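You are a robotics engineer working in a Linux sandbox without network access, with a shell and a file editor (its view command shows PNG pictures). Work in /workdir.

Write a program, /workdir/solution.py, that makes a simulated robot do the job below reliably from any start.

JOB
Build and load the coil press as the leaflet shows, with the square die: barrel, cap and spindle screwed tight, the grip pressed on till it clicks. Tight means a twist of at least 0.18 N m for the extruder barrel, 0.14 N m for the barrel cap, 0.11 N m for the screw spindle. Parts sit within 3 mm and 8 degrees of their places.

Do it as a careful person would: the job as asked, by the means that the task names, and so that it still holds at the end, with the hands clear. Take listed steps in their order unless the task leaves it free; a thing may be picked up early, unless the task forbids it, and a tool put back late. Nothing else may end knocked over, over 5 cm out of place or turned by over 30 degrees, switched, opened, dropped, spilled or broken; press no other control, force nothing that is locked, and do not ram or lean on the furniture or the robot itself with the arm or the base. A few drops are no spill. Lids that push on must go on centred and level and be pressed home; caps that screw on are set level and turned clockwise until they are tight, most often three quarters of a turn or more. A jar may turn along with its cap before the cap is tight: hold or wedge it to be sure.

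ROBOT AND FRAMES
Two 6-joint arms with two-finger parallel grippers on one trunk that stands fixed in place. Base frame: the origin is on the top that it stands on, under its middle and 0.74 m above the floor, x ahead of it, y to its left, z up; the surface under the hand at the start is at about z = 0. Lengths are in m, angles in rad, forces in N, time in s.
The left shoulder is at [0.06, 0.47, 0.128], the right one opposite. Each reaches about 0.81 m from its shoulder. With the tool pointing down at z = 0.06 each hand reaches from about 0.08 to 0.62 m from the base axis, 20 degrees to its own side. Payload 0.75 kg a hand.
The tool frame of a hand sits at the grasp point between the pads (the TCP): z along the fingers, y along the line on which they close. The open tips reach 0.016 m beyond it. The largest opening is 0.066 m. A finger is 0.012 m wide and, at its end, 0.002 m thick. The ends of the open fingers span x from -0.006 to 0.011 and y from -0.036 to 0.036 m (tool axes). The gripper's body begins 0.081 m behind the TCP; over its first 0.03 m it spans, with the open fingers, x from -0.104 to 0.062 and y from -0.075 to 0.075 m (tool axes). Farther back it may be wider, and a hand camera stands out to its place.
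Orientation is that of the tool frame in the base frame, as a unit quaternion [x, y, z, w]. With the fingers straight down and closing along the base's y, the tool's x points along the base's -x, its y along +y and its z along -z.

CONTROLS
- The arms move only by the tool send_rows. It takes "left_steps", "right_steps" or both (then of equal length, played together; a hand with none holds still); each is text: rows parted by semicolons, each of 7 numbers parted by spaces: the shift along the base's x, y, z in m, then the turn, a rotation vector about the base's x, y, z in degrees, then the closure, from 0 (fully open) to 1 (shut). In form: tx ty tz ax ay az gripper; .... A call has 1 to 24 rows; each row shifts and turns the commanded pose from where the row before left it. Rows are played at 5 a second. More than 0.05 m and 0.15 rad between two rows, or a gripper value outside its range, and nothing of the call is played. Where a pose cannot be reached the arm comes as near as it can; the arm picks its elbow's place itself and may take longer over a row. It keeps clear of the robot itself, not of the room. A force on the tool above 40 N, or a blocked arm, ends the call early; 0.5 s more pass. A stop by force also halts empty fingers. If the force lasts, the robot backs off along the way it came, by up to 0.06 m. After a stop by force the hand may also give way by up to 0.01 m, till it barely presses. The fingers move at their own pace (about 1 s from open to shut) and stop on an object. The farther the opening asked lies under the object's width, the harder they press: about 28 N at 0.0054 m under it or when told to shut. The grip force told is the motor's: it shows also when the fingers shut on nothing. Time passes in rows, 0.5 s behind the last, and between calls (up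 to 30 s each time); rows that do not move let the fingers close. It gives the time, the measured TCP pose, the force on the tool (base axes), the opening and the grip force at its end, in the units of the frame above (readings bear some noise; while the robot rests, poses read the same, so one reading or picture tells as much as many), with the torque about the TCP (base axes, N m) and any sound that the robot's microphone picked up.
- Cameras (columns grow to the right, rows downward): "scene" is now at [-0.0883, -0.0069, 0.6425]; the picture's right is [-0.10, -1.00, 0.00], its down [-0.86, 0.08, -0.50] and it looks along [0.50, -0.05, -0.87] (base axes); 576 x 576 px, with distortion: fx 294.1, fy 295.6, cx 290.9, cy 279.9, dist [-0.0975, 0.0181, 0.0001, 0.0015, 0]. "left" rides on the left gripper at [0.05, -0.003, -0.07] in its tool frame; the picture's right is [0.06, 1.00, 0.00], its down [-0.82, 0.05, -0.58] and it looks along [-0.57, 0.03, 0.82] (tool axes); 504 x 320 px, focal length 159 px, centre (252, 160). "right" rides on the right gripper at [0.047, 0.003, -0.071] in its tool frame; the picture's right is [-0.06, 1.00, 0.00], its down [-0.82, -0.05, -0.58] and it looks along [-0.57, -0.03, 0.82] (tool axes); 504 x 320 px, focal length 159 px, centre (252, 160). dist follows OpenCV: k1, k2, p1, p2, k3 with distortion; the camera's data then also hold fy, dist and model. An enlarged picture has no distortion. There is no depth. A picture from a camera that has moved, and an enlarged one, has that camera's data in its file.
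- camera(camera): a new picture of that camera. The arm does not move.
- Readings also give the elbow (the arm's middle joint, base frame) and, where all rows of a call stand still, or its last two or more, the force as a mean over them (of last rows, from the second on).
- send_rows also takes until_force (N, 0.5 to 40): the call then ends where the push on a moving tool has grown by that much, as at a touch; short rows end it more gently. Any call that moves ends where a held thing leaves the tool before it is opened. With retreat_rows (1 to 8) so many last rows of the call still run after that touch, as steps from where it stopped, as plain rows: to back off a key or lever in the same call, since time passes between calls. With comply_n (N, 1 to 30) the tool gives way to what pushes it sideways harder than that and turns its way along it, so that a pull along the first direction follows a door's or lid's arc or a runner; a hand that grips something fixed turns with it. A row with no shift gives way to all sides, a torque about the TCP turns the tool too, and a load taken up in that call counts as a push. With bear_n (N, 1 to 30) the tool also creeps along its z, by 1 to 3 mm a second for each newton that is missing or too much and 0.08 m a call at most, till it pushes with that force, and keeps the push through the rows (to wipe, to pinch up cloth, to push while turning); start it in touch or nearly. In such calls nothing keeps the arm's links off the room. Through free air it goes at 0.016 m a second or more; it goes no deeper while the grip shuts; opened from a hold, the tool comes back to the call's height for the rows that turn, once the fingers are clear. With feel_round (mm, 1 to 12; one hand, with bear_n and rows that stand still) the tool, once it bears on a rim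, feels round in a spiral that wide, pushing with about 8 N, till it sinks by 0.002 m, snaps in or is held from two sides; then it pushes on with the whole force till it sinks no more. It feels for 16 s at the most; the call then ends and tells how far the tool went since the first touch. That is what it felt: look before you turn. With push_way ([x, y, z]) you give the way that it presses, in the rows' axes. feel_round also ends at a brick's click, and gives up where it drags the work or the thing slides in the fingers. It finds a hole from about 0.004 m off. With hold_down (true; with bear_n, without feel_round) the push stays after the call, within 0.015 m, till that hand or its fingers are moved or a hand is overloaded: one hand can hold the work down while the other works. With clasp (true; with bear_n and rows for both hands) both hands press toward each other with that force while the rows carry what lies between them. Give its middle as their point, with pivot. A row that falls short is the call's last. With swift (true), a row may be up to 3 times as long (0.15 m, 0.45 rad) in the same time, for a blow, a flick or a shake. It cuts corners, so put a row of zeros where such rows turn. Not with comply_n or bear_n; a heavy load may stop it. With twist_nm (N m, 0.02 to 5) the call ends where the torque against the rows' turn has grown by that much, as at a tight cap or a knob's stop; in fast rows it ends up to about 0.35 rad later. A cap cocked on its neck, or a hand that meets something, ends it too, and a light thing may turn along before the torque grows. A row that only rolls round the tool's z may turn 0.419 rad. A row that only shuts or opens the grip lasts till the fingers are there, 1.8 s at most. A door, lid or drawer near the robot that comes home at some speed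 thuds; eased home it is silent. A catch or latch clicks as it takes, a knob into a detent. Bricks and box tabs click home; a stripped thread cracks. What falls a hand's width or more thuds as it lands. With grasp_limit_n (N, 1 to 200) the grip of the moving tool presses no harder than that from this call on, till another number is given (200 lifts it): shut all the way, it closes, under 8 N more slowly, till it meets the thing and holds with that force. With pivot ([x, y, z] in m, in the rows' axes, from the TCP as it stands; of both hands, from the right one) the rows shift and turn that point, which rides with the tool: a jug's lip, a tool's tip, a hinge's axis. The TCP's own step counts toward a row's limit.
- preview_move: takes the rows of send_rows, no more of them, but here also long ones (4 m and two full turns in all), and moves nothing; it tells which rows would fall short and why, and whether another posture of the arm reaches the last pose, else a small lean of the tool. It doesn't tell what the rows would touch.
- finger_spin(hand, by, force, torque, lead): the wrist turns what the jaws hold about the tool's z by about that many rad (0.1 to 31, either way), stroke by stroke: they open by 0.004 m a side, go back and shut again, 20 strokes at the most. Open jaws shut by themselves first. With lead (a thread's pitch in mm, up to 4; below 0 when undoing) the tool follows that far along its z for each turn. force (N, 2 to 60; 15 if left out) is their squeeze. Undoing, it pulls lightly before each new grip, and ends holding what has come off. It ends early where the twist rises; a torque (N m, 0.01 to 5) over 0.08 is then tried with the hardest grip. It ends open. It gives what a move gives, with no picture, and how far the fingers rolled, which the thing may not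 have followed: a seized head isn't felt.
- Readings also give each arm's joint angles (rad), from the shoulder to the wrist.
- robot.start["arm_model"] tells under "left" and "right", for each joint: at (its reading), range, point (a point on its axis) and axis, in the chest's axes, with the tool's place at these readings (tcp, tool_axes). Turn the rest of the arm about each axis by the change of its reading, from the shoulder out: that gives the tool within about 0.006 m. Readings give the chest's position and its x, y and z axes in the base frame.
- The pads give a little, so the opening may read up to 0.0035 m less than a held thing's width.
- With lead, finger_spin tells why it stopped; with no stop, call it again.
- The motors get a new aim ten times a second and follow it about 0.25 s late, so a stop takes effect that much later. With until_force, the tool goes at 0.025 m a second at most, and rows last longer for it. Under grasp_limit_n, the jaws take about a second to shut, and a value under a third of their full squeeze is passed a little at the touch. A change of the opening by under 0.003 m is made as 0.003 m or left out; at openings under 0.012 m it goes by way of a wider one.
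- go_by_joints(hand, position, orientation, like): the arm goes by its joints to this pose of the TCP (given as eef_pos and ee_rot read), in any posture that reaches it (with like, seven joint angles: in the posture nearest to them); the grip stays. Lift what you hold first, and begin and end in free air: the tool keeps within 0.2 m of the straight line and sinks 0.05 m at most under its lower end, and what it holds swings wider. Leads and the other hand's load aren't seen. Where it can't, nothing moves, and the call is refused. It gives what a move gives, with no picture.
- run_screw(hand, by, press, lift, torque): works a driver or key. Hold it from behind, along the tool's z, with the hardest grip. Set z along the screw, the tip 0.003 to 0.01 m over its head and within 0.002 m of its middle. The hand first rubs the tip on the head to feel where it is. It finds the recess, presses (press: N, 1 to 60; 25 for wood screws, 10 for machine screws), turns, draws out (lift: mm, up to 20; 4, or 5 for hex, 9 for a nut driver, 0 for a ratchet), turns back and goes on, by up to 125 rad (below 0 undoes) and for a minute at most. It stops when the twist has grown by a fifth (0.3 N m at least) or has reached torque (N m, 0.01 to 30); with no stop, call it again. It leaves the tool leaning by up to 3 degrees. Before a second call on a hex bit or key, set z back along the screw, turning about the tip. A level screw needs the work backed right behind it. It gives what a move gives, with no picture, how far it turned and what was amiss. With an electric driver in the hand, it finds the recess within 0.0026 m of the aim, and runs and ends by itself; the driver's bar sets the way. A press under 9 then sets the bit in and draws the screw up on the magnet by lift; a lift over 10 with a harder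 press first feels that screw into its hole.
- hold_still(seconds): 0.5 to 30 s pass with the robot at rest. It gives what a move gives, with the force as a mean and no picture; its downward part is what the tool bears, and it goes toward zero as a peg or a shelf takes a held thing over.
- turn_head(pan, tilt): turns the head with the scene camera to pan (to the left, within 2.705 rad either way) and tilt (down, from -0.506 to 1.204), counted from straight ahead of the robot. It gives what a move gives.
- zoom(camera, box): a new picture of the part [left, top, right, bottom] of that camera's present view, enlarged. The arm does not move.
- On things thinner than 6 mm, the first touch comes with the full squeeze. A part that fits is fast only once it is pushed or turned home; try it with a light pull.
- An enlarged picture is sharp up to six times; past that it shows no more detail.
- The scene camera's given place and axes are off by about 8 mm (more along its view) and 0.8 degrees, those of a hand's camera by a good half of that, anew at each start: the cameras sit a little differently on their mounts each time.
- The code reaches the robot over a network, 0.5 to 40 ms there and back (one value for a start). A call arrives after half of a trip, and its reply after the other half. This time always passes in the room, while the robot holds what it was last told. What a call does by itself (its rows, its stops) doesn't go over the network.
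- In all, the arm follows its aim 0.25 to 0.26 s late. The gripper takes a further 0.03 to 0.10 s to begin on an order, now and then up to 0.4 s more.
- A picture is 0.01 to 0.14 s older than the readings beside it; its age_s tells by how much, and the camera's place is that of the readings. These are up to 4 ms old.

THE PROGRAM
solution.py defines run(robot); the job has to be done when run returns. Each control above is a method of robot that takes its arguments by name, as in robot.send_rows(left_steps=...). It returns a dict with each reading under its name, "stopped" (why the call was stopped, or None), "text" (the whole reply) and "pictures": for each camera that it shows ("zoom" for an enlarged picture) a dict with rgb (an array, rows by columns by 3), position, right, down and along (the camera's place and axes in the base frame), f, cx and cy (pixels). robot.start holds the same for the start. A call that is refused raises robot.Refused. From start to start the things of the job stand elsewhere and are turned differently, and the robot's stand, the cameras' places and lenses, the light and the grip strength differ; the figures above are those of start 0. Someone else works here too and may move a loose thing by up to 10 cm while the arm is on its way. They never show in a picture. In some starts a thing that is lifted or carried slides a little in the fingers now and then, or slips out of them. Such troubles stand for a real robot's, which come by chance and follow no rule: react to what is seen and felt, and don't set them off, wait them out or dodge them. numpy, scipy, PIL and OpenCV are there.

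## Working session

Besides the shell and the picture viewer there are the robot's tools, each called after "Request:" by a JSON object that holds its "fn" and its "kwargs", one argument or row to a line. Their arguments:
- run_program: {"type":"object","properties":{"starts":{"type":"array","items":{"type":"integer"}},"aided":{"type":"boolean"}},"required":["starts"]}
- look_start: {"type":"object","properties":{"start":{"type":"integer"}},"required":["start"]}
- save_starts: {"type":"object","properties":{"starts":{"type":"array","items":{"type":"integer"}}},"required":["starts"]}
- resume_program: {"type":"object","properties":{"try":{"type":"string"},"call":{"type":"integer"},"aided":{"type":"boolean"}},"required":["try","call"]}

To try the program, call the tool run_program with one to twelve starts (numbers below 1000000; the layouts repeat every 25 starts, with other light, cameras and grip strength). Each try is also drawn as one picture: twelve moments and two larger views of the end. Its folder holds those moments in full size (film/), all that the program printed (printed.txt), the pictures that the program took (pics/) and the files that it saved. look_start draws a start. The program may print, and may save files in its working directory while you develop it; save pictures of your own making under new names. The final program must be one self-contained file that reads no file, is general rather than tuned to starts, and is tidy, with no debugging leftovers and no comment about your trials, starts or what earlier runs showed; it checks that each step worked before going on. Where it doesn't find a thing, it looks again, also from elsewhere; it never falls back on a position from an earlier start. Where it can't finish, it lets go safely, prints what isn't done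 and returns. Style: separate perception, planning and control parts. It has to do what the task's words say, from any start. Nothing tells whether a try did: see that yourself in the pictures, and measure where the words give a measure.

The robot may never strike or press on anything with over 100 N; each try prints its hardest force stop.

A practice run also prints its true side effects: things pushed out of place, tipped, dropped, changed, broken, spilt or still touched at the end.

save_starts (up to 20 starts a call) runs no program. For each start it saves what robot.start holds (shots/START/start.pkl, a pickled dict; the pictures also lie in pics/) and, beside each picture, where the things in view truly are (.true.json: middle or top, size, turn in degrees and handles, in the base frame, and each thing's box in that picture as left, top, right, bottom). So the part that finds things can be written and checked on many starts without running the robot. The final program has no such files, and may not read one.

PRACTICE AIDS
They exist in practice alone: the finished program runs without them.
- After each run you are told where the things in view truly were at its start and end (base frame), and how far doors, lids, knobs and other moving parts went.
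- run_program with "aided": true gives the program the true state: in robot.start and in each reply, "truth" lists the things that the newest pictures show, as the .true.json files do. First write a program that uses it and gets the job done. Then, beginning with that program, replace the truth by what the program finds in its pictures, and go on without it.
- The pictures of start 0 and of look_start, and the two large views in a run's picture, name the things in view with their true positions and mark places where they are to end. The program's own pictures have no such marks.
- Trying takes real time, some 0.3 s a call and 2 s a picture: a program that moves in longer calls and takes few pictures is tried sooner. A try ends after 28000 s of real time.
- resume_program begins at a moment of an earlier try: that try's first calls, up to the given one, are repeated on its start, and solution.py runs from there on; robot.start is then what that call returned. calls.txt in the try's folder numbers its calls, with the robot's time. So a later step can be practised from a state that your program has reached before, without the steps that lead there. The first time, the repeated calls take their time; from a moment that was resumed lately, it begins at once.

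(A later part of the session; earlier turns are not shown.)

```bash
cd /workdir && cat src/dw.py mk.sh tr.sh; cat src/off.py; ls runs | tail -30
```

```text
"""Practice wrapper round prog: traces to a file, crops, checkpoints."""
from dv import *
import prog, copyreg, traceback, builtins
S=type('S',(),dict(n=0,crops=0,shop=None,truth={},wall={},t=0.,t0=time.time(),f=None,log=[]))
def say(*a):
    if S.f is None: S.f=open('trace.txt','a',buffering=1)
    builtins.print('#%d t%.0f'%(S.n,S.t),*a,file=S.f)
def pr(*a):
    say('>>',*a); builtins.print('#%d'%S.n,*a)
prog.print=pr
def tdict(r):
    t=r.get('truth')
    if t is None: return {}
    return {x['name']:x for x in (t['things'] if isinstance(t,dict) else t)}
_call=Link.__call__
def call(s,control,**k):
    w=time.time()
    try: r=_call(s,control,**k)
    finally: S.n+=1
    S.wall[control]=S.wall.get(control,np.zeros(3))+[1,time.time()-w,sum(v.count(';')+1 for a,v in k.items() if 'steps' in a)]
    S.t=r.get('t',S.t); S.truth.update(tdict(r)); S.fresh=tdict(r)
    S.log.append((control,k,{a:b for a,b in r.items() if a not in('pictures','truth')}))
    if r.get('stopped'): say('STOP',r['stopped'][:160])
    if control=='send_rows':
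        h=[l for l in r['text'].split('\n') if 'heard' in l or 'short' in l]
        if h: say('TEXT',h)
    return r
Link.__call__=call
STATIC={**{p.name:p for p in vars(prog).values() if isinstance(p,Part)},**{'rails '+k.name:p for k,p in RAILS.items()}}
def getpart(n): return STATIC[n]
def mkpart(d): return Part(**d)
def redpart(p):
    for k,v in STATIC.items():
        if v is p: return getpart,(k,)
    return mkpart,(dict(vars(p)),)
copyreg.pickle(Part,redpart)
def save(w,tag):
    r=w.link.robot; w.link.robot=None; w.calls=S.n
    pickle.dump(w,open('ck_%s.pkl'%tag,'wb')); w.link.robot=r; say('checkpoint',tag,'call',S.n)
def fix(w):
    h=w.cloths.shape; h.bounds[1][2]=.065; h.give=getattr(h,'give',.004)
def load(robot,path):
    w=pickle.load(open(path,'rb')); w.link.robot=robot; S.n=w.calls; S.shop=w; fix(w); return w
def trace(cls,name,f,before=None):
    o=getattr(cls,name)
    def g(s,*a,**k):
        if before: before(s,*a,**k)
        t=time.process_time(); r=o(s,*a,**k)
        if f: f(s,r,time.process_time()-t,*a,**k)
        return r
    setattr(cls,name,g)
def mm(p): return '[%s]'%' '.join('%.1f'%(1000*v) for v in p)
def pp(P): return mm(P.p)+'(%.2f %.2f %.2f)'%tuple(P.axis)
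def tr(name):
    t=getattr(S,'fresh',{}).get(name)
    if not t: return ''
    s=S.truth.get('extruder stand'); 
    rel=np.array(t['centre'])-[*s['centre'][:2],s['foot_top_z'][0]] if s and 'foot_top_z' in s else np.array(t['centre'])
    return 'TRUE mid-stand %s y%.0f t%.0f'%(mm(rel),t['yaw'],t['tilt'])
def keep(im,txt):
    os.makedirs('c',exist_ok=True)
    if im.shape[1]<504: im=cv2.copyMakeBorder(im,0,0,0,504-im.shape[1],0)
    cv2.putText(im,'%d #%d %s'%(S.crops,S.n,txt),(3,13),0,0.45,(0,255,255),1,cv2.LINE_AA); cv2.imwrite('c/%03d.jpg'%S.crops,im); S.crops+=1
_look=Arm.look
def look(s,*a,**k):
    S.view=_look(s,*a,**k); return S.view
Arm.look=look
def on_sight(s,r,t,arm,part,guesses,radius,shape=None,doubt=None):
    v=S.view; shape=shape or part.shape
    os.makedirs('v',exist_ok=True)
    pickle.dump(dict(jpg=cv2.imencode('.png',v.rgb)[1],f=v.f,centre=v.centre,pose=v.pose,free=np.packbits(v.free),part=part,guesses=guesses,radius=radius,shape=shape,doubt=doubt,result=r),open('v/%03d.pkl'%S.crops,'wb'))
    st=s.world.places[STAND]
    say(' c%d'%S.crops,arm.hand[0],part.name[-12:],pp(r.pose),'e%.2f c%.2f s%.2f'%(r.edges,r.colour,r.score),'d',mm(part.middle(r.pose)-part.middle(guesses[0])),'%.1fs'%t,
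        *(('mid-stand',mm(part.middle(r.pose)-st.p),tr(part.name)) if tr(part.name) else ()))
    keep(draw(v,shape,r.pose,k=320/v.rgb.shape[0]),'%s e%.2f c%.2f s%.2f'%(part.name,r.edges,r.colour,r.score))
trace(Workshop,'sight',on_sight)
def on_survey(s,r,t):
    for p,P in s.world.places.items():
        if p.name not in('cloths','camera mast','rails'): say('  place',p.name,pp(P),'yaw %.0f'%np.degrees(P.yaw))
    say('survey %.1fs'%t); v=S.table; im=v.rgb[:,:,::-1].copy(); im[v.free==0]=im[v.free==0]*.7
    for p,P in s.world.places.items():
        if p in ORDER+BYSTANDERS+[STAND,BOARD]: draw(v,p.shape,P,im,1)
    cv2.imwrite('survey%d.jpg'%S.n,im)
trace(Workshop,'survey',on_survey)
_over=prog.overhead
def over(*a,**k):
    S.table=_over(*a,**k); return S.table
prog.overhead=over
trace(Workshop,'calibrate',lambda s,r,t,arm: say('calibrated',arm.hand,np.degrees(arm.offsets),mm(arm.shift)))
trace(Workshop,'pick',lambda s,r,t,arm,part,c: say('picked held',pp(arm.held),'op',arm.opening),
      lambda s,arm,part,c: say('PICK',arm.hand[0],part.name,'cost %.1f lean %.0f tool'%(c.cost,np.degrees(np.arcsin(-c.grasp.R[2,0]))),np.round((c.source@c.grasp).axis,2),'->',pp(c.target)))
trace(Workshop,'check_load',lambda s,r,t,arm: say('held',pp(arm.held),'op',arm.opening))
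trace(Workshop,'lay_down',None,lambda s,arm,c: say('LAY',arm.hand[0],arm.part.name,pp(c.target)))
trace(Workshop,'search',None,lambda s,part: say('SEARCH',part.name))
trace(Workshop,'set_up',lambda s,r,t,pan: save(s,'setup'))
trace(Arm,'shut',lambda s,r,t,n: say('shut',n,'op %.1f F %.0f'%(s.opening*1000,s.read('finger_force'))) if not S.quiet else 0)
S.quiet=False
def on_follow(s,r,t,path,*a,**k):
    if S.lead and s.part:
        st=S.shop.world.places[STAND]; say('    foot',mm(s.load.p-st.p),'aim',mm((s.chain.forward(path[-1])@s.held).p-st.p),'tilt %.2f'%angle_between(s.load.axis,Z),'F',np.round(s.read('wrist_force')).astype(int))
S.lead=False
trace(Arm,'follow',on_follow)
def on_lead(s,r,t,arm,part,level,trim): say('led in',mm(arm.load.p-s.stand.p),'tilt %.2f'%angle_between(arm.load.axis,Z),'F',np.round(arm.read('wrist_force')),'op %.1f'%(arm.opening*1000))
trace(Job,'lead_in',on_lead,lambda s,arm,part,level,trim: say('LEAD',arm.hand[0],part.name,'lean %.0f'%np.degrees(angle_between(level.axis,-Z)),'stretch %.2f'%arm.chain.stretch(level),mm(trim)))
trace(Job,'lead_in',lambda *a: setattr(S,'lead',False),lambda *a: setattr(S,'lead',True))
trace(Job,'hook_on',lambda s,r,t,arm,level,trim: on_lead(s,r,t,arm,RING,level,trim),lambda s,arm,level,trim: say('HOOK',arm.hand[0],'lean %.0f'%np.degrees(angle_between(level.axis,-Z)),'ahead',np.round(unit((level(PINCH)-level(arm.held.p))*[1,1,0]),2),mm(trim)))
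trace(Job,'hook_on',lambda *a: setattr(S,'lead',False),lambda *a: setattr(S,'lead',True))
trace(Workshop,'calibrate_by',lambda s,r,t,arm,part,ch: say('by',part.name,r))
trace(Job,'inspect',lambda s,r,t,arm,part,*a,**k: say('  on press',pp(r.pose),'yaw %.0f'%np.degrees(r.pose.yaw)))
def b_stroke(*a): S.quiet=True
def on_stroke(s,r,t,arm,part,start,angle,squeeze,push):
    S.quiet=False; L=[x[2] for x in S.log[-4:-2]]
    say('stroke %.0f deg N%.0f Mz'%(np.degrees(angle),squeeze),*['%.2f'%x[arm.hand+'_moment'][2] for x in L],'op %.1f F%.0f'%(L[0][arm.hand+'_opening']*1000,L[0][arm.hand+'_finger_force']))
trace(Job,'stroke',on_stroke,b_stroke)
trace(Job,'install',None,lambda s,part: (save(s.shop,str(ORDER.index(part))),say('=====',part.name,'wall %.0f'%(time.time()-S.t0))))
trace(Planner,'delivery',lambda s,r,t,part,src: say('  delivery',s.arm.hand[0],'cost %.1f %.1fs'%(r.cost,t)) if not S.quiet else 0)
_f=prog.ferrying
def ferry2(*a):
    t=time.process_time(); S.quiet=True; r=_f(*a); S.quiet=False; say('  ferry',a[2].hand,'%.1f s cost %.1f'%(time.process_time()-t,r.cost)); return r
prog.ferrying=ferry2
trace(Workshop,'__init__',lambda s,r,t,robot: setattr(S,'shop',s))
def guarded(f):
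    try: f()
    except Exception:
        say(traceback.format_exc()); builtins.print(traceback.format_exc()[-900:])
    finally:
        say('end wall %.0f cpu %.0f'%(time.time()-S.t0,time.process_time()),S.wall); pickle.dump(({},S.log),open('log.pkl','wb'))
def full(robot): guarded(lambda: prog.run(robot))
def resume(robot,path,upto=9):
    def go():
        w=load(robot,path); keep_all=list(ORDER); job=Job(w)
        try:
            for part in ORDER[len(w.world.built):upto]:
                job.install(part); w.world.built.append(part); w.world.move_press(job.stand); pr('The',part.name,'is in place.')
        except Trouble as e: pr('Stopped',e)
        save(w,'end')
        if upto==9: retreat(w)
    guarded(go)
#!/bin/bash
# mk.sh            -> dev wrapper for a full run;  mk.sh RUN TAG [upto] -> resume wrapper
cd /workdir; python build.py
if [ -z "$1" ]; then
printf "import sys; sys.path.insert(0,'/workdir/src')\nimport dw\ndef run(robot): dw.full(robot)\n" > solution.py
else
d=$(ls -d /workdir/runs/$1* | head -1)
printf "import sys; sys.path.insert(0,'/workdir/src')\nimport dw\ndef run(robot): dw.resume(robot,'$d/ck_$2.pkl',${3:-9})\n" > solution.py
basename $d; grep "checkpoint $2 " $d/trace.txt
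fi
#!/bin/bash
# tr.sh RUNPREFIX from to [grep -v pattern]
d=$(ls -d /workdir/runs/$1* | head -1)
awk -F'[# ]' -v a=$2 -v b=$3 '$2>=a && $2<=b' $d/trace.txt | grep -v -E "${4:-zzzz}" | sed -E 's/ t[0-9]+ / /; s/ [0-9.]+s mid-stand/ m/; s/TRUE mid-stand/T/; s/-0\.00/0/g; s/0\.00/0/g; s/1\.00/1/g' | cut -c1-175
"""Offline replay of saved views."""
from dw import *
def rundir(p): return sorted(glob.glob('/workdir/runs/%s*'%p))[0]
def getview(run,i):
    d=pickle.load(open(rundir(run)+'/v/%03d.pkl'%i,'rb')); rgb=cv2.imdecode(d['jpg'],1)
    v=View(dict(rgb=rgb,f=d['f'],cx=d['centre'][0]+.5,cy=d['centre'][1]+.5),d['pose']); v.free=np.unpackbits(d['free'])[:v.free.size].reshape(v.free.shape)
    return v,d
def picview(f):
    j=json.load(open(f[:-4]+'.json')); j['rgb']=cv2.imread(f)[:,:,::-1].copy(); return j
033_start3
033_start8
034_start0
035_start0
036_start0
037_start0
038_start0
039_start0
040_start0
041_start0
042_start0
043_start0
044_start0
045_start0
046_start0
047_start0
047_start3
048_start0
049_start100
049_start101
049_start103
049_start108
049_start110
049_start115
050_start125
050_start126
050_start128
050_start133
050_start135
050_start140
```

```bash
cd /workdir && cat src/p2_vision.py
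```

```text
# ======================================================================================
# Perception
# ======================================================================================

# Mean and spread of log(R/G), log(G/B) and log brightness over the picture's median.
COLOURS = {
    "brass": ((0.39, 1.10, 0.0), (0.14, 0.33, 3.0)),
    "red": ((1.05, 0.30, 0.0), (0.22, 0.17, 3.0)),
    "clay": ((0.78, 0.55, 0.0), (0.12, 0.14, 3.0)),
    "blue": ((-0.30, -0.45, 0.0), (0.25, 0.28, 3.0)),
    "green": ((-0.08, 0.28, -0.5), (0.09, 0.13, 0.8)),
    "white": ((0.12, 0.23, 0.45), (0.06, 0.08, 0.45)),
    "steel": ((0.18, 0.27, 0.0), (0.2, 0.22, 3.0)),
    "black": ((0.17, 0.2, -1.4), (0.2, 0.25, 0.45)),
    "wood": ((0.52, 0.68, 0.0), (0.09, 0.14, 3.0)),
}
TABLE_HUE = np.float32([0.21, 0.32])

# How far a fit may stray from its guess: along the frame's axes, and about them.
FREE = np.array([0.02, 0.02, 0.02, 0.2, 0.2, 0.2])
CLOSE = np.array([0.004, 0.004, 0.004, 0.2, 0.2, 0.2])
RESTING = np.array([0.02, 0.02, 0.004, 0.2, 0.2, 0.2])
STANDING = np.array([0.02, 0.02, 0.02, 0.03, 0.03, 0.2])
UPRIGHT = np.array([0.02, 0.02, 0.02, 0.005, 0.005, 0.2])
LEVEL = np.array([0.02, 0.02, 0.02, 0.0015, 0.0015, 0.2])
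FLAT = np.array([0.05, 0.05, 0.002, 0.005, 0.005, 0.2])


class View:
    """An undistorted picture and the pose of its camera in the working frame."""

    def __init__(self, picture, pose=None):
        self.rgb = picture["rgb"]
        self.f = picture["f"]
        self.centre = np.array([picture["cx"], picture["cy"]]) - 0.5
        self.pose = pose or camera_pose(picture)
        self.size = np.array(self.rgb.shape[1::-1])
        self.free = np.ones(self.rgb.shape[:2], np.uint8)
        self._maps = {}

    def project(self, points):
        local = (np.asarray(points) - self.pose.p) @ self.pose.R
        return self.f * local[..., :2] / np.maximum(local[..., 2:], 1e-3) + self.centre

    @property
    def matrix(self):
        return np.array([[self.f, 0, self.centre[0]], [0, self.f, self.centre[1]], [0, 0, 1]])

    def ray(self, pixel):
        return self.pose.R @ np.append((np.asarray(pixel) - self.centre) / self.f, 1)

    def on_level(self, pixel, height):
        ray = self.ray(pixel)
        return self.pose.p + ray * (height - self.pose.p[2]) / ray[2]

    def pixel_size(self, point):
        return float((point - self.pose.p) @ self.pose.axis) / self.f

    def hide(self, points, margin=4):
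        """Ignore from now on what lies behind the convex body that the points span."""
        hull = cv2.convexHull(np.clip(self.project(points), -9000, 9000).astype(np.int32))
        cv2.fillConvexPoly(self.free, hull, 0)
        cv2.polylines(self.free, [hull], True, 0, 2 * margin)
        self._maps = {}

    def hide_body(self, shape, pose, margin=4):
        for z0, z1, _, outer in shape.tubes:
            self.hide(pose([outer * heading(a) + z * Z for a in around(16) for z in (z0, z1)]), margin)
        for box in shape.boxes:
            self.hide(pose(list(product(*box.T))), margin)

    def hide_mask(self, mask, margin=4):
        self.free[cv2.dilate(mask, np.ones((2 * margin + 1,) * 2)) > 0] = 0
        self._maps = {}

    def shows(self, pixels):
        within = ((pixels > 3) & (pixels < self.size - 4)).all(-1)
        x, y = np.clip(np.round(pixels).astype(int), 0, self.size - 1).T
        return within & (self.free[y, x] > 0)

    @cached_property
    def tone(self):
        return cv2.GaussianBlur(np.log(self.rgb.astype(np.float32) + 25), (0, 0), 1.0)

    @cached_property
    def chroma(self):
        level = np.log(cv2.GaussianBlur(self.rgb.astype(np.float32), (0, 0), 1.2) + 4)
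        red, green, blue = cv2.split(level)
        light = np.maximum(green - np.percentile(green[::4, ::4], 60), -1.4)
        return np.dstack([red - green, green - blue, light]).astype(np.float32)

    def likeness(self, colour):
        """How well each pixel fits one of the COLOURS, from 0 to 1."""
        if colour not in self._maps:
            mean, spread = np.float32(COLOURS[colour])
            off = (((self.chroma - mean) / spread) ** 2).sum(2)
            self._maps[colour] = 1 / (1 + (off / 3) ** 2)
        return self._maps[colour]

    def oriented_edges(self, shrink):
        """Edge evidence for eight directions of the normal, in a picture shrunk so often."""
        if shrink not in self._maps:
            small = shrunk(self.tone, shrink)
            gx, gy = cv2.Sobel(small, -1, 1, 0) / 8, cv2.Sobel(small, -1, 0, 1) / 8
            xx, yy, xy = (gx * gx).sum(2), (gy * gy).sum(2), (gx * gy).sum(2)
            hidden = shrunk(self.free.astype(np.float32), shrink) < 0.99
            maps = []
            for twice in around(8):
                along = (xx - yy) * np.cos(twice) + 2 * xy * np.sin(twice)
                evidence = np.float32(np.maximum(along, 0) ** 2 / (xx + yy + 0.03 ** 2) ** 2)
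                evidence = cv2.blur(cv2.dilate(evidence, np.ones((2, 2))), (2, 2), anchor=(0, 0))
                maps.append(np.where(hidden, np.float32(0.3), evidence))
            self._maps[shrink] = maps
        return self._maps[shrink]

    def nearest_edges(self, pixels, normals, spread):
        """For each pixel, the offset along its normal to the best edge, and its strength."""
        steps = np.arange(-int(2.5 * spread) - 3, int(2.5 * spread) + 4)
        across = normals[:, ::-1] * [1, -1]
        grid = (pixels[:, None, None] + normals[:, None, None] * steps[:, None, None]
                + across[:, None, None] * np.array([-2, 0, 2])[:, None])
        grid = grid.reshape(len(pixels), -1, 2).astype(np.float32)
        tones = cv2.remap(self.tone, grid, None, cv2.INTER_LINEAR, None, cv2.BORDER_REPLICATE)
        tones = tones.reshape(len(pixels), -1, 3, 3).mean(2)
        slope = np.linalg.norm(tones[:, 2:] - tones[:, :-2], axis=2) / 2
        before, here, after = slope[:, :-2], slope[:, 1:-1], slope[:, 2:]
        strength = ((here >= before) & (here > after)) * here ** 2 / (here ** 2 + 0.025 ** 2)
        best = (strength * np.exp(-0.5 * (steps[2:-2] / spread) ** 2)).argmax(1)
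        pick = np.arange(len(pixels)), best
        bend = np.minimum(before[pick] - 2 * here[pick] + after[pick], -1e-9)
        offsets = steps[2:-2][best] + np.clip(0.5 * (before[pick] - after[pick]) / bend, -1, 1)
        return offsets, strength[pick] * self.shows(pixels + normals * offsets[:, None])


def camera_pose(picture):
    axes = np.column_stack([picture["right"], picture["down"], picture["along"]])
    return Pose(Rotation.from_matrix(axes).as_matrix(), picture["position"])


def overhead(views, low, high, grain=0.0008):
    """Views from one place, joined to a view straight down on the table from low to high."""
    eye = views[0].pose.p
    columns, rows = np.round((np.subtract(high, low) / grain)[::-1]).astype(int)
    cy, cx = (np.array(high) - eye[:2]) / grain
    whole = View({"rgb": np.zeros((rows, columns, 3), np.uint8), "f": eye[2] / grain,
                  "cx": cx, "cy": cy}, Pose(np.column_stack([-Y, -X, -Z]), eye))
    whole.free[:] = 0
    for view in sorted(views, key=lambda view: view.f):
        rgb = cv2.GaussianBlur(view.rgb, (0, 0), max(0.4 * view.f / whole.f, 0.3))
        warp = whole.matrix @ whole.pose.R.T @ view.pose.R @ np.linalg.inv(view.matrix)
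        inside = cv2.warpPerspective(np.pad(view.free[3:-3, 3:-3], 3), warp, (columns, rows)) > 0
        whole.rgb[inside] = cv2.warpPerspective(rgb, warp, (columns, rows))[inside]
        whole.free[inside] = 1
    whole.chroma[..., :2] += TABLE_HUE - np.median(whole.chroma[whole.free > 0][::9, :2], axis=0)
    return whole


def shrunk(image, times):
    rows, columns = image.shape[0] // times, image.shape[1] // times
    return cv2.resize(image[:rows * times, :columns * times], (columns, rows),
                      interpolation=cv2.INTER_AREA)


@dataclass
class Sighting:
    pose: Pose
    edges: float = 0.0      # share of the expected edges that the picture bears out
    colour: float = 0.0     # share of the body that has the expected colour
    all_round: float = 0.0  # like edges, but low if one side of the body is hidden or lacking

    @property
    def score(self):
        return self.all_round * (0.3 + 0.7 * self.colour)

    @property
    def sure(self):
        """Whether a sighting from close by can be trusted."""
        return self.score > 0.4 and self.edges + self.score > 0.92


def sectors(pixels, normals):
    """Masks that part edge pixels by their direction from the middle and by the way they run."""
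    ways = pixels - (pixels.min(0) + pixels.max(0)) / 2
    along = np.linalg.eigh(np.cov(ways.T))[1][:, 1]
    axes = np.column_stack([along, along[::-1] * [1, -1]])
    ways = ways @ axes / (np.abs(ways @ axes).max(0) + 1e-9)
    sector = np.round(np.arctan2(ways[:, 1], ways[:, 0]) / np.pi * 4) % 8
    sector += 8 * (np.abs(normals @ along) > 0.6)
    return [sector == value for value in np.unique(sector)]


def all_round(means, masks):
    """A mean of sectors' means that the weakest pull down."""
    weights = [min(mask.sum(), 10) for mask in masks]
    return np.exp(np.average(np.log(np.add(means, 0.15)), axis=0, weights=weights)) - 0.15


def edges_in_picture(view, shape, pose, spacing, ribs_below=0.0):
    """The shape's visible edge points, about spacing pixels apart: place, pixel and normal."""
    size = view.pixel_size(pose(shape.hull.mean(0)))
    points, tangents = shape.edges(pose.inv(view.pose.p), max(spacing * size, 0.0005),
                                   size < ribs_below)
    points = pose(points)
    pixels = view.project(points)
    along = view.project(points + 1e-4 * tangents @ pose.R.T) - pixels
    along /= np.linalg.norm(along, axis=1, keepdims=True) + 1e-12
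    return points, pixels, along[:, ::-1] * [1, -1]


def slide_to_match(view, shape, colour, pose, radius):
    """Shift a pose across the line of sight, by radius at most, to where it fits best."""
    middle = pose(shape.hull.mean(0))
    size = view.pixel_size(middle)
    shrink = int(np.clip(round(0.0008 / size), 1, 4))
    reach = int(min(radius / (size * shrink), 110)) + 1
    _, pixels, normals = edges_in_picture(view, shape, pose, 4 * shrink, 0.001)
    maps = view.oriented_edges(shrink)
    bins = np.round(np.arctan2(normals[:, 1], normals[:, 0]) / np.pi * 8).astype(int) % 8

    def gather(layers, places, outside):
        total = np.full((2 * reach + 1,) * 2, outside * len(places), np.float32)
        for layer, (x, y) in zip(layers, np.round((places + 0.5) / shrink - 0.5).astype(int)):
            patch = layer[max(y - reach, 0):max(y + reach + 1, 0),
                          max(x - reach, 0):max(x + reach + 1, 0)]
            top, left = max(reach - y, 0), max(reach - x, 0)
            total[top:top + patch.shape[0], left:left + patch.shape[1]] += patch - outside
        return total / max(len(places), 1)

    masks = sectors(pixels, normals)
    score = all_round([gather([maps[b] for b in bins[mask]], pixels[mask], 0.15) for mask in masks],
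                      masks)
    if colour:
        tint = shrunk(np.where(view.free, view.likeness(colour), np.float32(0.4)), shrink)
        core = view.project(pose(shape.core))
        score *= 0.3 + 0.7 * gather([tint] * len(core), core, 0.2)
    row, column = np.unravel_index(score.argmax(), score.shape)
    pixel = view.project(middle) + shrink * np.array([column - reach, row - reach])
    shift = view.pose.p + view.ray(pixel) * size * view.f - middle
    return float(score.max()), pose.shifted(shift)


def fit_edges(view, shape, pose, spreads, prior, doubt):
    """Refine a pose until the shape's edges lie on the picture's, held loosely to a prior."""
    middle = shape.hull.mean(0)
    for spread in spreads:
        points, pixels, normals = edges_in_picture(view, shape, pose, 4, 0.00055 * (spread < 3))
        if view.shows(pixels).sum() < 8:
            break
        offsets, weights = view.nearest_edges(pixels, normals, spread)
        weights = weights * view.shows(pixels)
        local = (points - view.pose.p) @ view.pose.R
        depth = local[:, 2:]
        slope = np.hstack([normals, -(normals * local[:, :2]).sum(1, keepdims=True) / depth])
        slope = slope * view.f / depth @ view.pose.R.T
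        centre = pose(middle)
        jacobian = np.hstack([slope, np.cross(points - centre, slope)])
        pull = 2 * spread ** 2 / doubt ** 2
        wanted = np.r_[prior(middle) - centre, rotvec(prior.R @ pose.R.T)]
        step = np.zeros(6)
        for _ in range(4):
            trust = weights / (1 + ((offsets - jacobian @ step) / (0.5 * spread)) ** 2)
            step = np.linalg.solve(jacobian.T * trust @ jacobian + np.diag(pull),
                                   jacobian.T @ (trust * offsets) + pull * wanted)
        pose = pose.turned(rot(step[3:]), centre).shifted(step[:3])
    return pose


def judge(view, shape, colour, pose):
    _, pixels, normals = edges_in_picture(view, shape, pose, 3, 0.001)
    shown = view.shows(pixels)
    if shown.sum() < 8:
        return Sighting(pose)
    offsets, strength = view.nearest_edges(pixels[shown], normals[shown], 1.5)
    tint = 1.0
    if colour:
        core = view.project(pose(shape.core))
        x, y = np.round(core[view.shows(core)]).astype(int).T
        tint = float(view.likeness(colour)[y, x].mean()) if len(x) else 0.5
    support, masks = np.full(len(pixels), 0.25), sectors(pixels, normals)
    support[shown] = strength * np.exp(-0.5 * offsets ** 2)
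    return Sighting(pose, float(support[shown].mean()), tint,
                    float(all_round([support[mask].mean() for mask in masks], masks)))


def locate(view, shape, colour, guesses, radius, doubt=FREE, keep=4):
    """The best sighting of a shape within radius of any of the guessed poses."""
    middle = shape.hull.mean(0)
    if radius > 0:
        slid = sorted((slide_to_match(view, shape, colour, guess, radius) for guess in guesses),
                      key=lambda match: -match[0])
        guesses = [pose for _, pose in slid[:keep]]
    wide = float(np.clip(0.0016 / view.pixel_size(guesses[0](middle)), 2.5, 7))

    def refine(pose, prior, first):
        spreads = np.geomspace(first, 1.3, 3 + int(first))
        return judge(view, shape, colour, fit_edges(view, shape, pose, spreads, prior, doubt)), prior

    best, prior = max((refine(pose, pose, wide) for pose in guesses), key=lambda s: s[0].score)
    # A fit may stop short in distance, and that of a long shape in its direction: start again.
    shares = [share for share in (-0.08, -0.045, -0.02, 0, 0.02, 0.045, 0.08)
              if abs(share) * norm(best.pose(middle) - view.pose.p) < 2 * doubt[2]]
    restarts = [product(shares, [0], [0])]
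    if np.ptp(shape.hull[:, 2]) > 0.075 and doubt[3] > 0.1:
        restarts = [product([0], [0], (-0.13, -0.08, -0.04, 0.04, 0.08, 0.13)),
                    product(shares, (-0.16, -0.08, 0, 0.08, 0.16), [0])]
    for changes in restarts:
        first, centre = best.pose, best.pose(middle)
        sight = centre - view.pose.p
        for share, tilt, roll in changes:
            turn = rot(tilt * unit(np.cross(first.axis, sight)) + roll * unit(sight))
            start = first.turned(turn, centre).shifted(share * sight)
            if radius > 0 or doubt is RESTING:
                _, start = slide_to_match(view, shape, None, start, 0.005)
            best = max(best, refine(start, prior, max(wide / 2, 2))[0], key=lambda s: s.score)
    return best


def peaks(view, colour, size, count):
    """Pixels amid the patches, so many pixels wide, that have most of a colour and of edges."""
    size = int(np.clip(size, 5, 150))
    tint = shrunk(view.likeness(colour) * view.free, 2)
    busy = np.max(view.oriented_edges(2), axis=0) * shrunk(view.free, 2)
    worth = cv2.blur(tint, (size // 3 + 1,) * 2) * cv2.blur(busy, (size // 2 + 3,) * 2)
    found = []
    for _ in range(count):
        _, _, _, pixel = cv2.minMaxLoc(worth)
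        found.append(2 * np.array(pixel))
        cv2.circle(worth, pixel, int(0.45 * size), 0, -1)
    return found


def scan(view, part, floor):
    """The likeliest sightings of a loose part anywhere in a view; floor gives the support's height."""
    rise = min(part.height, part.width) / 2 + 0.008 * (part.height < 0.01)
    size = max(part.width, 0.036) / view.pixel_size(view.on_level(view.size / 2, 0))
    dull = part.colour in ("steel", "white")
    matches = []
    for pixel in peaks(view, part.colour, size, 20 if dull else 5):
        middle = view.on_level(pixel, floor(view.on_level(pixel, rise)) + rise)
        if view.ray(pixel)[2] < -0.3:
            matches += [slide_to_match(view, part.shape, part.colour, guess,
                                       max(0.5 * part.height, 0.025))
                        for guess in attitudes(part, middle)]
    groups = []
    for _, pose in sorted(matches, key=lambda match: -match[0]):
        near = [group for group in groups if norm(part.middle(pose) - part.middle(group[0])) < 0.025]
        if near:
            near[0].append(pose)
        elif len(groups) < 3 + dull:
            groups.append([pose])
    return [locate(view, part.shape, part.colour, group[:10 if dull else 4], 0, RESTING)
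            for group in groups]


def find_parts(view, parts, floor, refuted=()):
    """Poses of loose parts in a view, other than the (part, point) pairs known to be false.

    The parts that stand out most claim their places first and are then hidden.
    """
    places, steel = {}, [BARREL, SPINDLE, ROUND_DIE]
    tinted = [part for part in parts if part not in steel]
    for some, least in [(tinted, 0.5), *(([part], 0.4) for part in steel), (parts, 0.3)]:
        sightings = [(part, seen) for part in some if part in parts and part not in places
                     for seen in scan(view, part, floor)]
        for part, seen in sorted(sightings, key=lambda pair: -pair[1].score):
            if (part not in places and seen.score > least
                    and view.shows(view.project(seen.pose(part.shape.core))).mean() > 0.5
                    and all(other is not part or norm(part.middle(seen.pose) - point) > 0.02
                            for other, point in refuted)):
                places[part] = seen.pose
                view.hide_body(part.shape, seen.pose, 1)
    return places


def find_flat(view, shape, point, radius, step=0.06):
    """A sighting of a shape that stands flat within radius of a point, turned by up to a half turn."""
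    guesses = [Pose(rot_z(yaw), point) for yaw in np.arange(0, np.pi, step)]
    return locate(view, shape, None, guesses, radius, FLAT, keep=8)


def find_board(coarse, fine, point):
    """The board in overhead views, whose scale is off by as much as the camera's height is."""
    rough = find_flat(coarse, BOARD.shape, point, 0.33).pose
    guesses = [rough.turned(rot_z(yaw), rough.p).shifted(share * (coarse.pose.p - rough.p))
               for share in np.arange(-0.075, 0.076, 0.0125) for yaw in (-0.03, 0, 0.03)]
    slid = sorted((slide_to_match(coarse, BOARD.shape, None, guess, 0.06) for guess in guesses),
                  key=lambda match: -match[0])
    fits = [locate(coarse, BOARD.shape, None, [pose], 0, LEVEL).pose for _, pose in slid[:8]]
    return max((locate(fine, BOARD.shape, None, [pose], 0.005, UPRIGHT) for pose in fits),
               key=lambda seen: seen.score)


def patches(mask, least):
    """The connected patches of a mask that have more than so many pixels, the largest first."""
    mask = cv2.morphologyEx(mask.astype(np.uint8), cv2.MORPH_OPEN, np.ones((3, 3)))
    _, labels, stats, _ = cv2.connectedComponentsWithStats(mask)
    areas = stats[1:, cv2.CC_STAT_AREA]
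    return [labels == 1 + i for i in np.argsort(-areas) if areas[i] > least]


def leaflet_faces(pose):
    """The corners of the leaflet's foot and of its sheet."""
    return np.split(pose(LEAFLET_EDGES.lines.reshape(-1, 3)), [8])


def find_leaflet(table):
    """The leaflet's pose in a coarse overhead view, where it is the largest pale patch."""
    redness, yellowness = cv2.split(table.chroma[..., :2] - TABLE_HUE)
    pale = patches((redness + yellowness < -0.1) & (redness > -0.22) & (table.free > 0), 2000)
    if not pale:
        return None

    def misfit(pose):
        drawn = np.zeros(table.free.shape, np.uint8)
        for face in leaflet_faces(pose):
            cv2.fillConvexPoly(drawn, cv2.convexHull(table.project(face).astype(np.int32)), 1)
        return (drawn != pale[0]).sum()

    below = table.pose.p * [1, 1, 0]
    ways = np.array([table.on_level(pixel, 0) for pixel in np.argwhere(pale[0])[::10, ::-1]]) - below
    middle = below + unit(ways.mean(0)) * (np.linalg.norm(ways, axis=1).min() + 0.096)
    guesses = [slide_to_match(table, LEAFLET_EDGES, None, Pose(rot_z(yaw), middle), 0.08)[1]
               for yaw in around(100)]
    return locate(table, LEAFLET_EDGES, None, sorted(guesses, key=misfit)[:4], 0, FLAT).pose


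def find_stand(table, press, floor):
    """The stand in an overhead view, by its green foot and the shape that rises from it."""
    outline = stacked([(press, 0), (block(75, 55, 13.5), 0)])
    feet = [table.on_level(pixel, 0.03) for pixel in peaks(table, "green", 110, 2)]
    rough = max((find_flat(table, outline, [*foot[:2], floor(foot)], 0.04, 0.13) for foot in feet),
                key=lambda seen: seen.score)
    top = locate(table, press, None, [rough.pose], 0.025, FLAT).pose
    return max(rough, find_flat(table, outline, top.p, 0, 0.13), key=lambda seen: seen.score)


def find_cloths(table):
    """A mask of the large patches of an overhead view that are greener or bluer than wood."""
    odd = ((table.chroma[..., 0] < TABLE_HUE[0] - 0.25) & (table.free > 0)).astype(np.uint8)
    cloths = np.zeros(odd.shape, np.uint8)
    for patch in patches(cv2.morphologyEx(odd, cv2.MORPH_CLOSE, np.ones((15, 15))), 4500):
        closed = cv2.morphologyEx(patch.astype(np.uint8), cv2.MORPH_CLOSE, np.ones((45, 45)))
        outlines, _ = cv2.findContours(closed, cv2.RETR_EXTERNAL, cv2.CHAIN_APPROX_SIMPLE)
        cv2.drawContours(cloths, outlines, -1, 1, -1)
    return cloths


def find_floor(table):
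    """A mask of the rug that an overhead view shows beyond the table's edge."""
    warmth = cv2.blur(table.chroma[..., :2] - TABLE_HUE, (9, 9))
    grain = cv2.resize(cv2.blur(np.max(table.oriented_edges(2), axis=0), (9, 9)), table.size)
    rug = ((warmth > 0.04) & (warmth < 0.35)).all(2) & (grain > 0.25) & (table.free > 0)
    beyond = [patch for patch in patches(rug, 15000) if patch[:40].any() or patch[-40:].any()]
    return np.any([np.zeros(rug.shape), *beyond], axis=0).astype(np.uint8)


def find_mount(view, opening):
    """The hand camera's true pose in the tool frame, from where it sees the fingers."""
    guesses = [Pose(p=depth * view.pose.axis) for depth in np.arange(-0.02, 0.021, 0.002)]
    fingers = locate(view, finger_outline(opening), None, guesses, 0.02,
                     np.repeat([0.006, 0.004], 3), keep=5)
    return fingers.pose.inv @ view.pose, fingers.edges


def fit_offsets(chain, sightings, surveyed):
    """Joint zero errors that make all sightings of an upright landmark agree, and its place.

    A sighting is the joint angles as read and the landmark's pose in the tool frame.
    """
    doubt = np.radians([2.5, 1.5, 1.5, 5, 4, 4])

    def misfit(unknown):
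        offsets, place = unknown[:6], unknown[6:]
        seen = [chain.forward(q + offsets) @ pose for q, pose in sightings]
        return np.concatenate([offsets / doubt, (place - surveyed) / [0.008, 0.008, 0.003],
                               *(np.r_[(pose.p - place) / 0.0007, pose.axis[:2] / 0.008]
                                 for pose in seen)])

    fit = least_squares(misfit, np.r_[np.zeros(6), surveyed], x_scale=0.01)
    fit = least_squares(misfit, fit.x, x_scale=0.01, loss="soft_l1")
    return fit.x[:6], fit.x[6:], float(np.median(np.abs(fit.fun[9:])))
```

```bash
cd /workdir && cat exp/n5.py
```

```text
import sys; sys.path.insert(0,'/workdir/src')
from off import *
np.set_printoptions(linewidth=200,precision=1,suppress=True)
rows=pickle.load(open('/tmp/rows.pkl','rb'))
def design(r,kind):
    J=r['J'][:3]; s=r['s']; g=.42*r['xe']+.56*(r['xw']-r['xe'])+.25*(r['xt']-r['xw']); g=r['xe']*.42+.42*(r['xw']-r['xe'])+.2*(r['xt']-r['xw'])
    base=[J[:,0]*s[0],J[:,1]*s[1],J[:,1],J[:,2]*s[2],J[:,2],J[:,3]*s[3],J[:,4]*s[4],J[:,4]]
    if kind>=1: base+=[J[:,1]*s[1]*(r['xw']-.45),J[:,1]*(r['xw']-.45)]
    if kind>=2: base+=[J[:,1]*s[1]*(r['xt']-r['xw']),J[:,1]*(r['xt']-r['xw']),J[:,2]*s[2]*(r['xt']-r['xw']),J[:,2]*(r['xt']-r['xw'])]
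    if kind>=3: base+=[J[:,2]*s[2]*(r['xw']-r['xe']-.27),J[:,2]*(r['xw']-r['xe']-.27),J[:,4]*(r['xt']-r['xw']),J[:,4]*s[4]*(r['xt']-r['xw'])]
    return np.column_stack(base)
pairs=[(a,b) for a,b in zip(rows,rows[1:]) if (a['run'],a['hand'],a['seg'])==(b['run'],b['hand'],b['seg']) and b['n']-a['n']<=4]
print(len(pairs))
for kind in range(4):
    A=np.vstack([np.array([b['o'],np.cross(Z,b['o']),Z])@(design(b,kind)-design(a,kind)) for a,b in pairs]); y=np.concatenate([np.array([b['o'],np.cross(Z,b['o']),Z])@(b['lag']-a['lag']) for a,b in pairs])*1e3
    f=least_squares(lambda p:np.r_[A@p-y,p*.02],np.zeros(A.shape[1]),loss='soft_l1',f_scale=1); p=f.x; res=f.fun[:len(y)].reshape(-1,3)
    print(kind,p,'res',np.percentile(np.abs(res),[50,90],axis=0).ravel())
p=np.array([2.2,16,-20.5,7.6,-6,2.4,2.8,0]); A=np.vstack([np.array([b['o'],np.cross(Z,b['o']),Z])@(design(b,0)-design(a,0)) for a,b in pairs]); r0=(A@p-y).reshape(-1,3)
print('now',np.percentile(np.abs(r0),[50,90],axis=0).ravel())
for run in sorted({b['run'] for a,b in pairs}):
  for h in ('left','right'):
    m=np.array([b['run']==run and b['hand']==h and a['s'][1]!=b['s'][1] for a,b in pairs]); sg=np.array([b['s'][1] for a,b in pairs])
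    if m.sum()>5: print(run[-3:],h[0],m.sum(),'z err on reversal: now',np.percentile(r0[m,2]*sg[m],[16,50,84]),'new',np.percentile(res[m,2]*sg[m],[16,50,84]))
```

```bash
cd /workdir && ./tr.sh 050_start125 780 860 | head -70
```

```text
#784  c131 r ck hand grip [410.0 -3.2 17.9](-0.01 0.07 1) e0.69 c0.95 s0.64 d [0.5 -6.3 4.8] m [-106.6 74.4 17.3] T [-108.0 77.0 10.0] y21 t0
#784   delivery r cost 1.2 0.2s
#784 PICK r black hand grip cost 1.2 lean 48 tool [ 0.19  0.72 -0.67] -> [516.6 -76.9 230.6](0 0 1)
#788  c132 r ck hand grip [408.2 -3.8 12.5](0 0.01 1) e0.78 c1 s0.70 d [-1.5 -1.9 -1.5] m [-108.3 73.1 11.8] T [-108.0 77.0 10.0] y21 t0
#792 shut 200 op 54.9 F 28
#794  c133 r ck hand grip [406.0 -7.5 44.3](0.01 0.02 1) e0.82 c1 s0.51 d [1.4 -0.9 -0.7] m [-110.4 69.6 43.7] T [-110.0 74.0 43.0] y21 t1
#794 held [14.7 0.1 19.5](-0.75 0 -0.66) op 0.0549
#794 picked held [14.7 0.1 19.5](-0.75 0 -0.66) op 0.0549
#796  c134 r stand [513.8 -77.8 13.7](0 0 1) e0.62 c1 s0.37 d [-2.6 -0.8 3.1] 0.6s
#798  c135 r ck hand grip [514.3 -76.9 250.6](0.01 0.01 1) e0.83 c1 s0.52 d [-0.2 -0.1 -0.1] m [-0.5 0.1 246.9] T [0.0 0.0 248.0] y-13 t0
#798 held [14.9 0.2 19.4](-0.75 0 -0.66) op 0.0549
#798 LEAD r black hand grip lean 49 stretch 0.87 [0.0 0.0]
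#799     foot [-1.8 -0.6 226.2] aim [-1.9 -1.6 230.0] tilt 0.09 F [16 14  5]
#800     foot [-1.8 -2.0 229.6] aim [-1.9 -1.6 230.1] tilt 0.09 F [14 12  2]
#801     foot [-3.0 -3.0 217.5] aim [-1.9 -1.6 220.0] tilt 0.09 F [16 14  6]
#802     foot [-1.4 -1.5 216.0] aim [1.9 1.6 219.0] tilt 0.09 F [-13 -11  -5]
#803     foot [-1.1 -0.8 206.8] aim [0.8 0.7 204.0] tilt 0 F [-15 -13  -7]
#803 led in [-1.1 -0.8 206.8] tilt 0 F [-15. -13.  -7.] op 54.9
#804  c136 r ck hand grip [513.8 -77.8 220.5](0 0 1) e0.83 c1 s0.56 d [0.0 -0.0 0.0] m [-1.1 -0.9 216.8] T [0.0 0.0 218.0] y-13 t1
#804   on press [-0.8 1.0 206.8](0 0 1) yaw -123
#806 TEXT ['heard: snap']
#812  c137 r ck hand grip [512.7 -78.1 222.1](0.02 -0.01 1) e0.63 c1 s0.65 d [-1.9 -1.3 4.9] m [-1.9 -1.3 218.4] T [0.0 0.0 215.0] y-12 t0
#812   on press [-1.2 2.2 208.4](-0.01 -0.02 1) yaw -0
#812 >> The black hand grip is not in its seat.
#812   delivery l cost inf 0.0s
#812   delivery r cost 0.8 0.1s
#815  c138 r ck hand grip [512.8 -77.9 221.6](0.03 -0.01 1) e0.78 c0.98 s0.79 d [0.2 0.2 -0.5] m [-1.8 -1.1 217.8] T [0.0 0.0 215.0] y-12 t0
#815   delivery r cost 0.7 0.1s
#815 PICK r black hand grip cost 0.7 lean 48 tool [ 0.53  0.53 -0.67] -> [514.9 -76.9 233.7](0 0 1)
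#819  c139 r ck hand grip [513.1 -78.5 219.2](0.02 0.01 1) e0.67 c1 s0.60 d [0.2 -0.4 -2.3] m [-1.6 -1.4 215.5] T [0.0 0.0 215.0] y-12 t0
#821 shut 200 op 54.9 F 28
#822 TEXT ['heard: pop']
#823  c140 r ck hand grip [515.1 -75.5 251.7](-0.07 -0.07 0.99) e0.73 c1 s0.54 d [1.5 0.4 -2.2] m [-0.6 0.8 248.0] T [0.0 2.0 249.0] y-11 t6
#823 held [12.5 -0.1 23.4](-0.66 0 -0.75) op 0.0549
#823 picked held [12.5 -0.1 23.4](-0.66 0 -0.75) op 0.0549
#825  c141 r stand [522.8 -75.5 10.7](-0.04 0 1) e0.62 c1 s0.64 d [6.7 1.4 -3.1] 0.7s
#827  c142 r ck hand grip [517.0 -75.1 252.1](0 -0.01 1) e0.73 c1 s0.52 d [-0.2 0.2 -0.0] m [2.1 0.8 251.6] T [3.0 2.0 248.0] y-15 t1
#827 held [12.6 0.2 23.4](-0.66 0 -0.75) op 0.0549
#827 LEAD r black hand grip lean 42 stretch 0.91 [0.0 0.0]
#828     foot [-2.7 -1.4 221.0] aim [-1.9 -1.6 230.0] tilt 0.08 F [19 16  5]
#829     foot [-2.7 -1.5 226.3] aim [-2.0 -1.7 229.7] tilt 0.09 F [ 8  5 -4]
#830     foot [-2.9 -1.0 231.4] aim [-2.0 -1.6 229.8] tilt 0.11 F [12 11  1]
#831     foot [-2.8 -0.7 231.8] aim [-2.0 -1.6 230.3] tilt 0.11 F [14 13  3]
#832     foot [-1.9 -1.9 231.1] aim [-2.0 -1.6 230.3] tilt 0.11 F [16 16  5]
#833     foot [-2.5 -2.9 219.6] aim [-1.9 -1.6 220.0] tilt 0.10 F [8 7 8]
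#834     foot [-1.2 -1.9 219.3] aim [1.9 1.6 219.0] tilt 0.10 F [-18 -14  -8]
#835     foot [-0.9 -2.0 209.1] aim [0.8 0.7 204.0] tilt 0.02 F [-15 -14  -8]
#835 led in [-0.9 -2.0 209.1] tilt 0.02 F [-15. -14.  -8.] op 54.9
#836  c143 r ck hand grip [514.3 -78.3 219.6](-0.01 0 1) e0.75 c1 s0.57 d [0.2 -0.3 -0.0] m [-0.8 -2.4 219.1] T [0.0 0.0 216.0] y-15 t1
#836   on press [-2.3 0.6 209.1](0 0.01 1) yaw -94
#838 TEXT ['heard: snap']
#844  c144 r ck hand grip [513.1 -77.4 221.5](0.02 -0.02 1) e0.63 c1 s0.65 d [-1.6 -1.7 7.4] m [-1.6 -1.7 220.9] T [0.0 0.0 215.0] y-13 t0
#844   on press [-1.5 1.8 210.9](-0.02 -0.02 1) yaw -0
#844 >> The black hand grip is not in its seat.
#844   delivery l cost inf 0.0s
#844   delivery r cost 0.8 0.1s
#847  c145 r ck hand grip [513.3 -77.7 221.5](0.03 -0.01 1) e0.78 c0.98 s0.79 d [0.3 -0.2 0.0] m [-1.3 -1.8 221.0] T [0.0 0.0 215.0] y-13 t0
#847   delivery r cost 0.7 0.1s
#847 PICK r black hand grip cost 0.7 lean 48 tool [ 0.53  0.53 -0.67] -> [514.9 -76.0 230.5](0 0 1)
#851  c146 r ck hand grip [515.3 -76.3 217.8](0 0 1) e0.69 c1 s0.60 d [1.7 1.5 -3.7] m [0.4 -0.3 217.3] T [0.0 0.0 215.0] y-13 t0
#853 shut 200 op 55.3 F 28
#854 TEXT ['heard: pop']
#855  c147 r ck hand grip [515.8 -74.9 252.1](-0.02 -0.01 1) e0.80 c1 s0.51 d [-0.9 -0.9 -0.8] m [0.8 1.0 251.6] T [2.0 1.0 250.0] y-13 t2
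#855 held [14.1 0.1 21.3](-0.73 0.01 -0.69) op 0.0549
#855 picked held [14.1 0.1 21.3](-0.73 0.01 -0.69) op 0.0549
#857  c148 r stand [521.9 -74.8 10.6](-0.04 0 1) e0.63 c1 s0.62 d [5.8 1.1 0.1] 0.6s
#859  c149 r ck hand grip [514.2 -74.4 248.8](0 0 1) e0.78 c1 s0.52 d [0.0 -0.2 0.0] m [0.0 0.9 248.4] T [1.0 2.0 246.0] y-17 t0
#859 held [14.1 -0.1 21.2](-0.73 0.01 -0.69) op 0.0549
#859 LEAD r black hand grip lean 47 stretch 0.88 [0.0 0.0]
#860     foot [-1.3 -0.5 224.4] aim [-1.9 -1.6 230.0] tilt 0.09 F [17 15  5]
```

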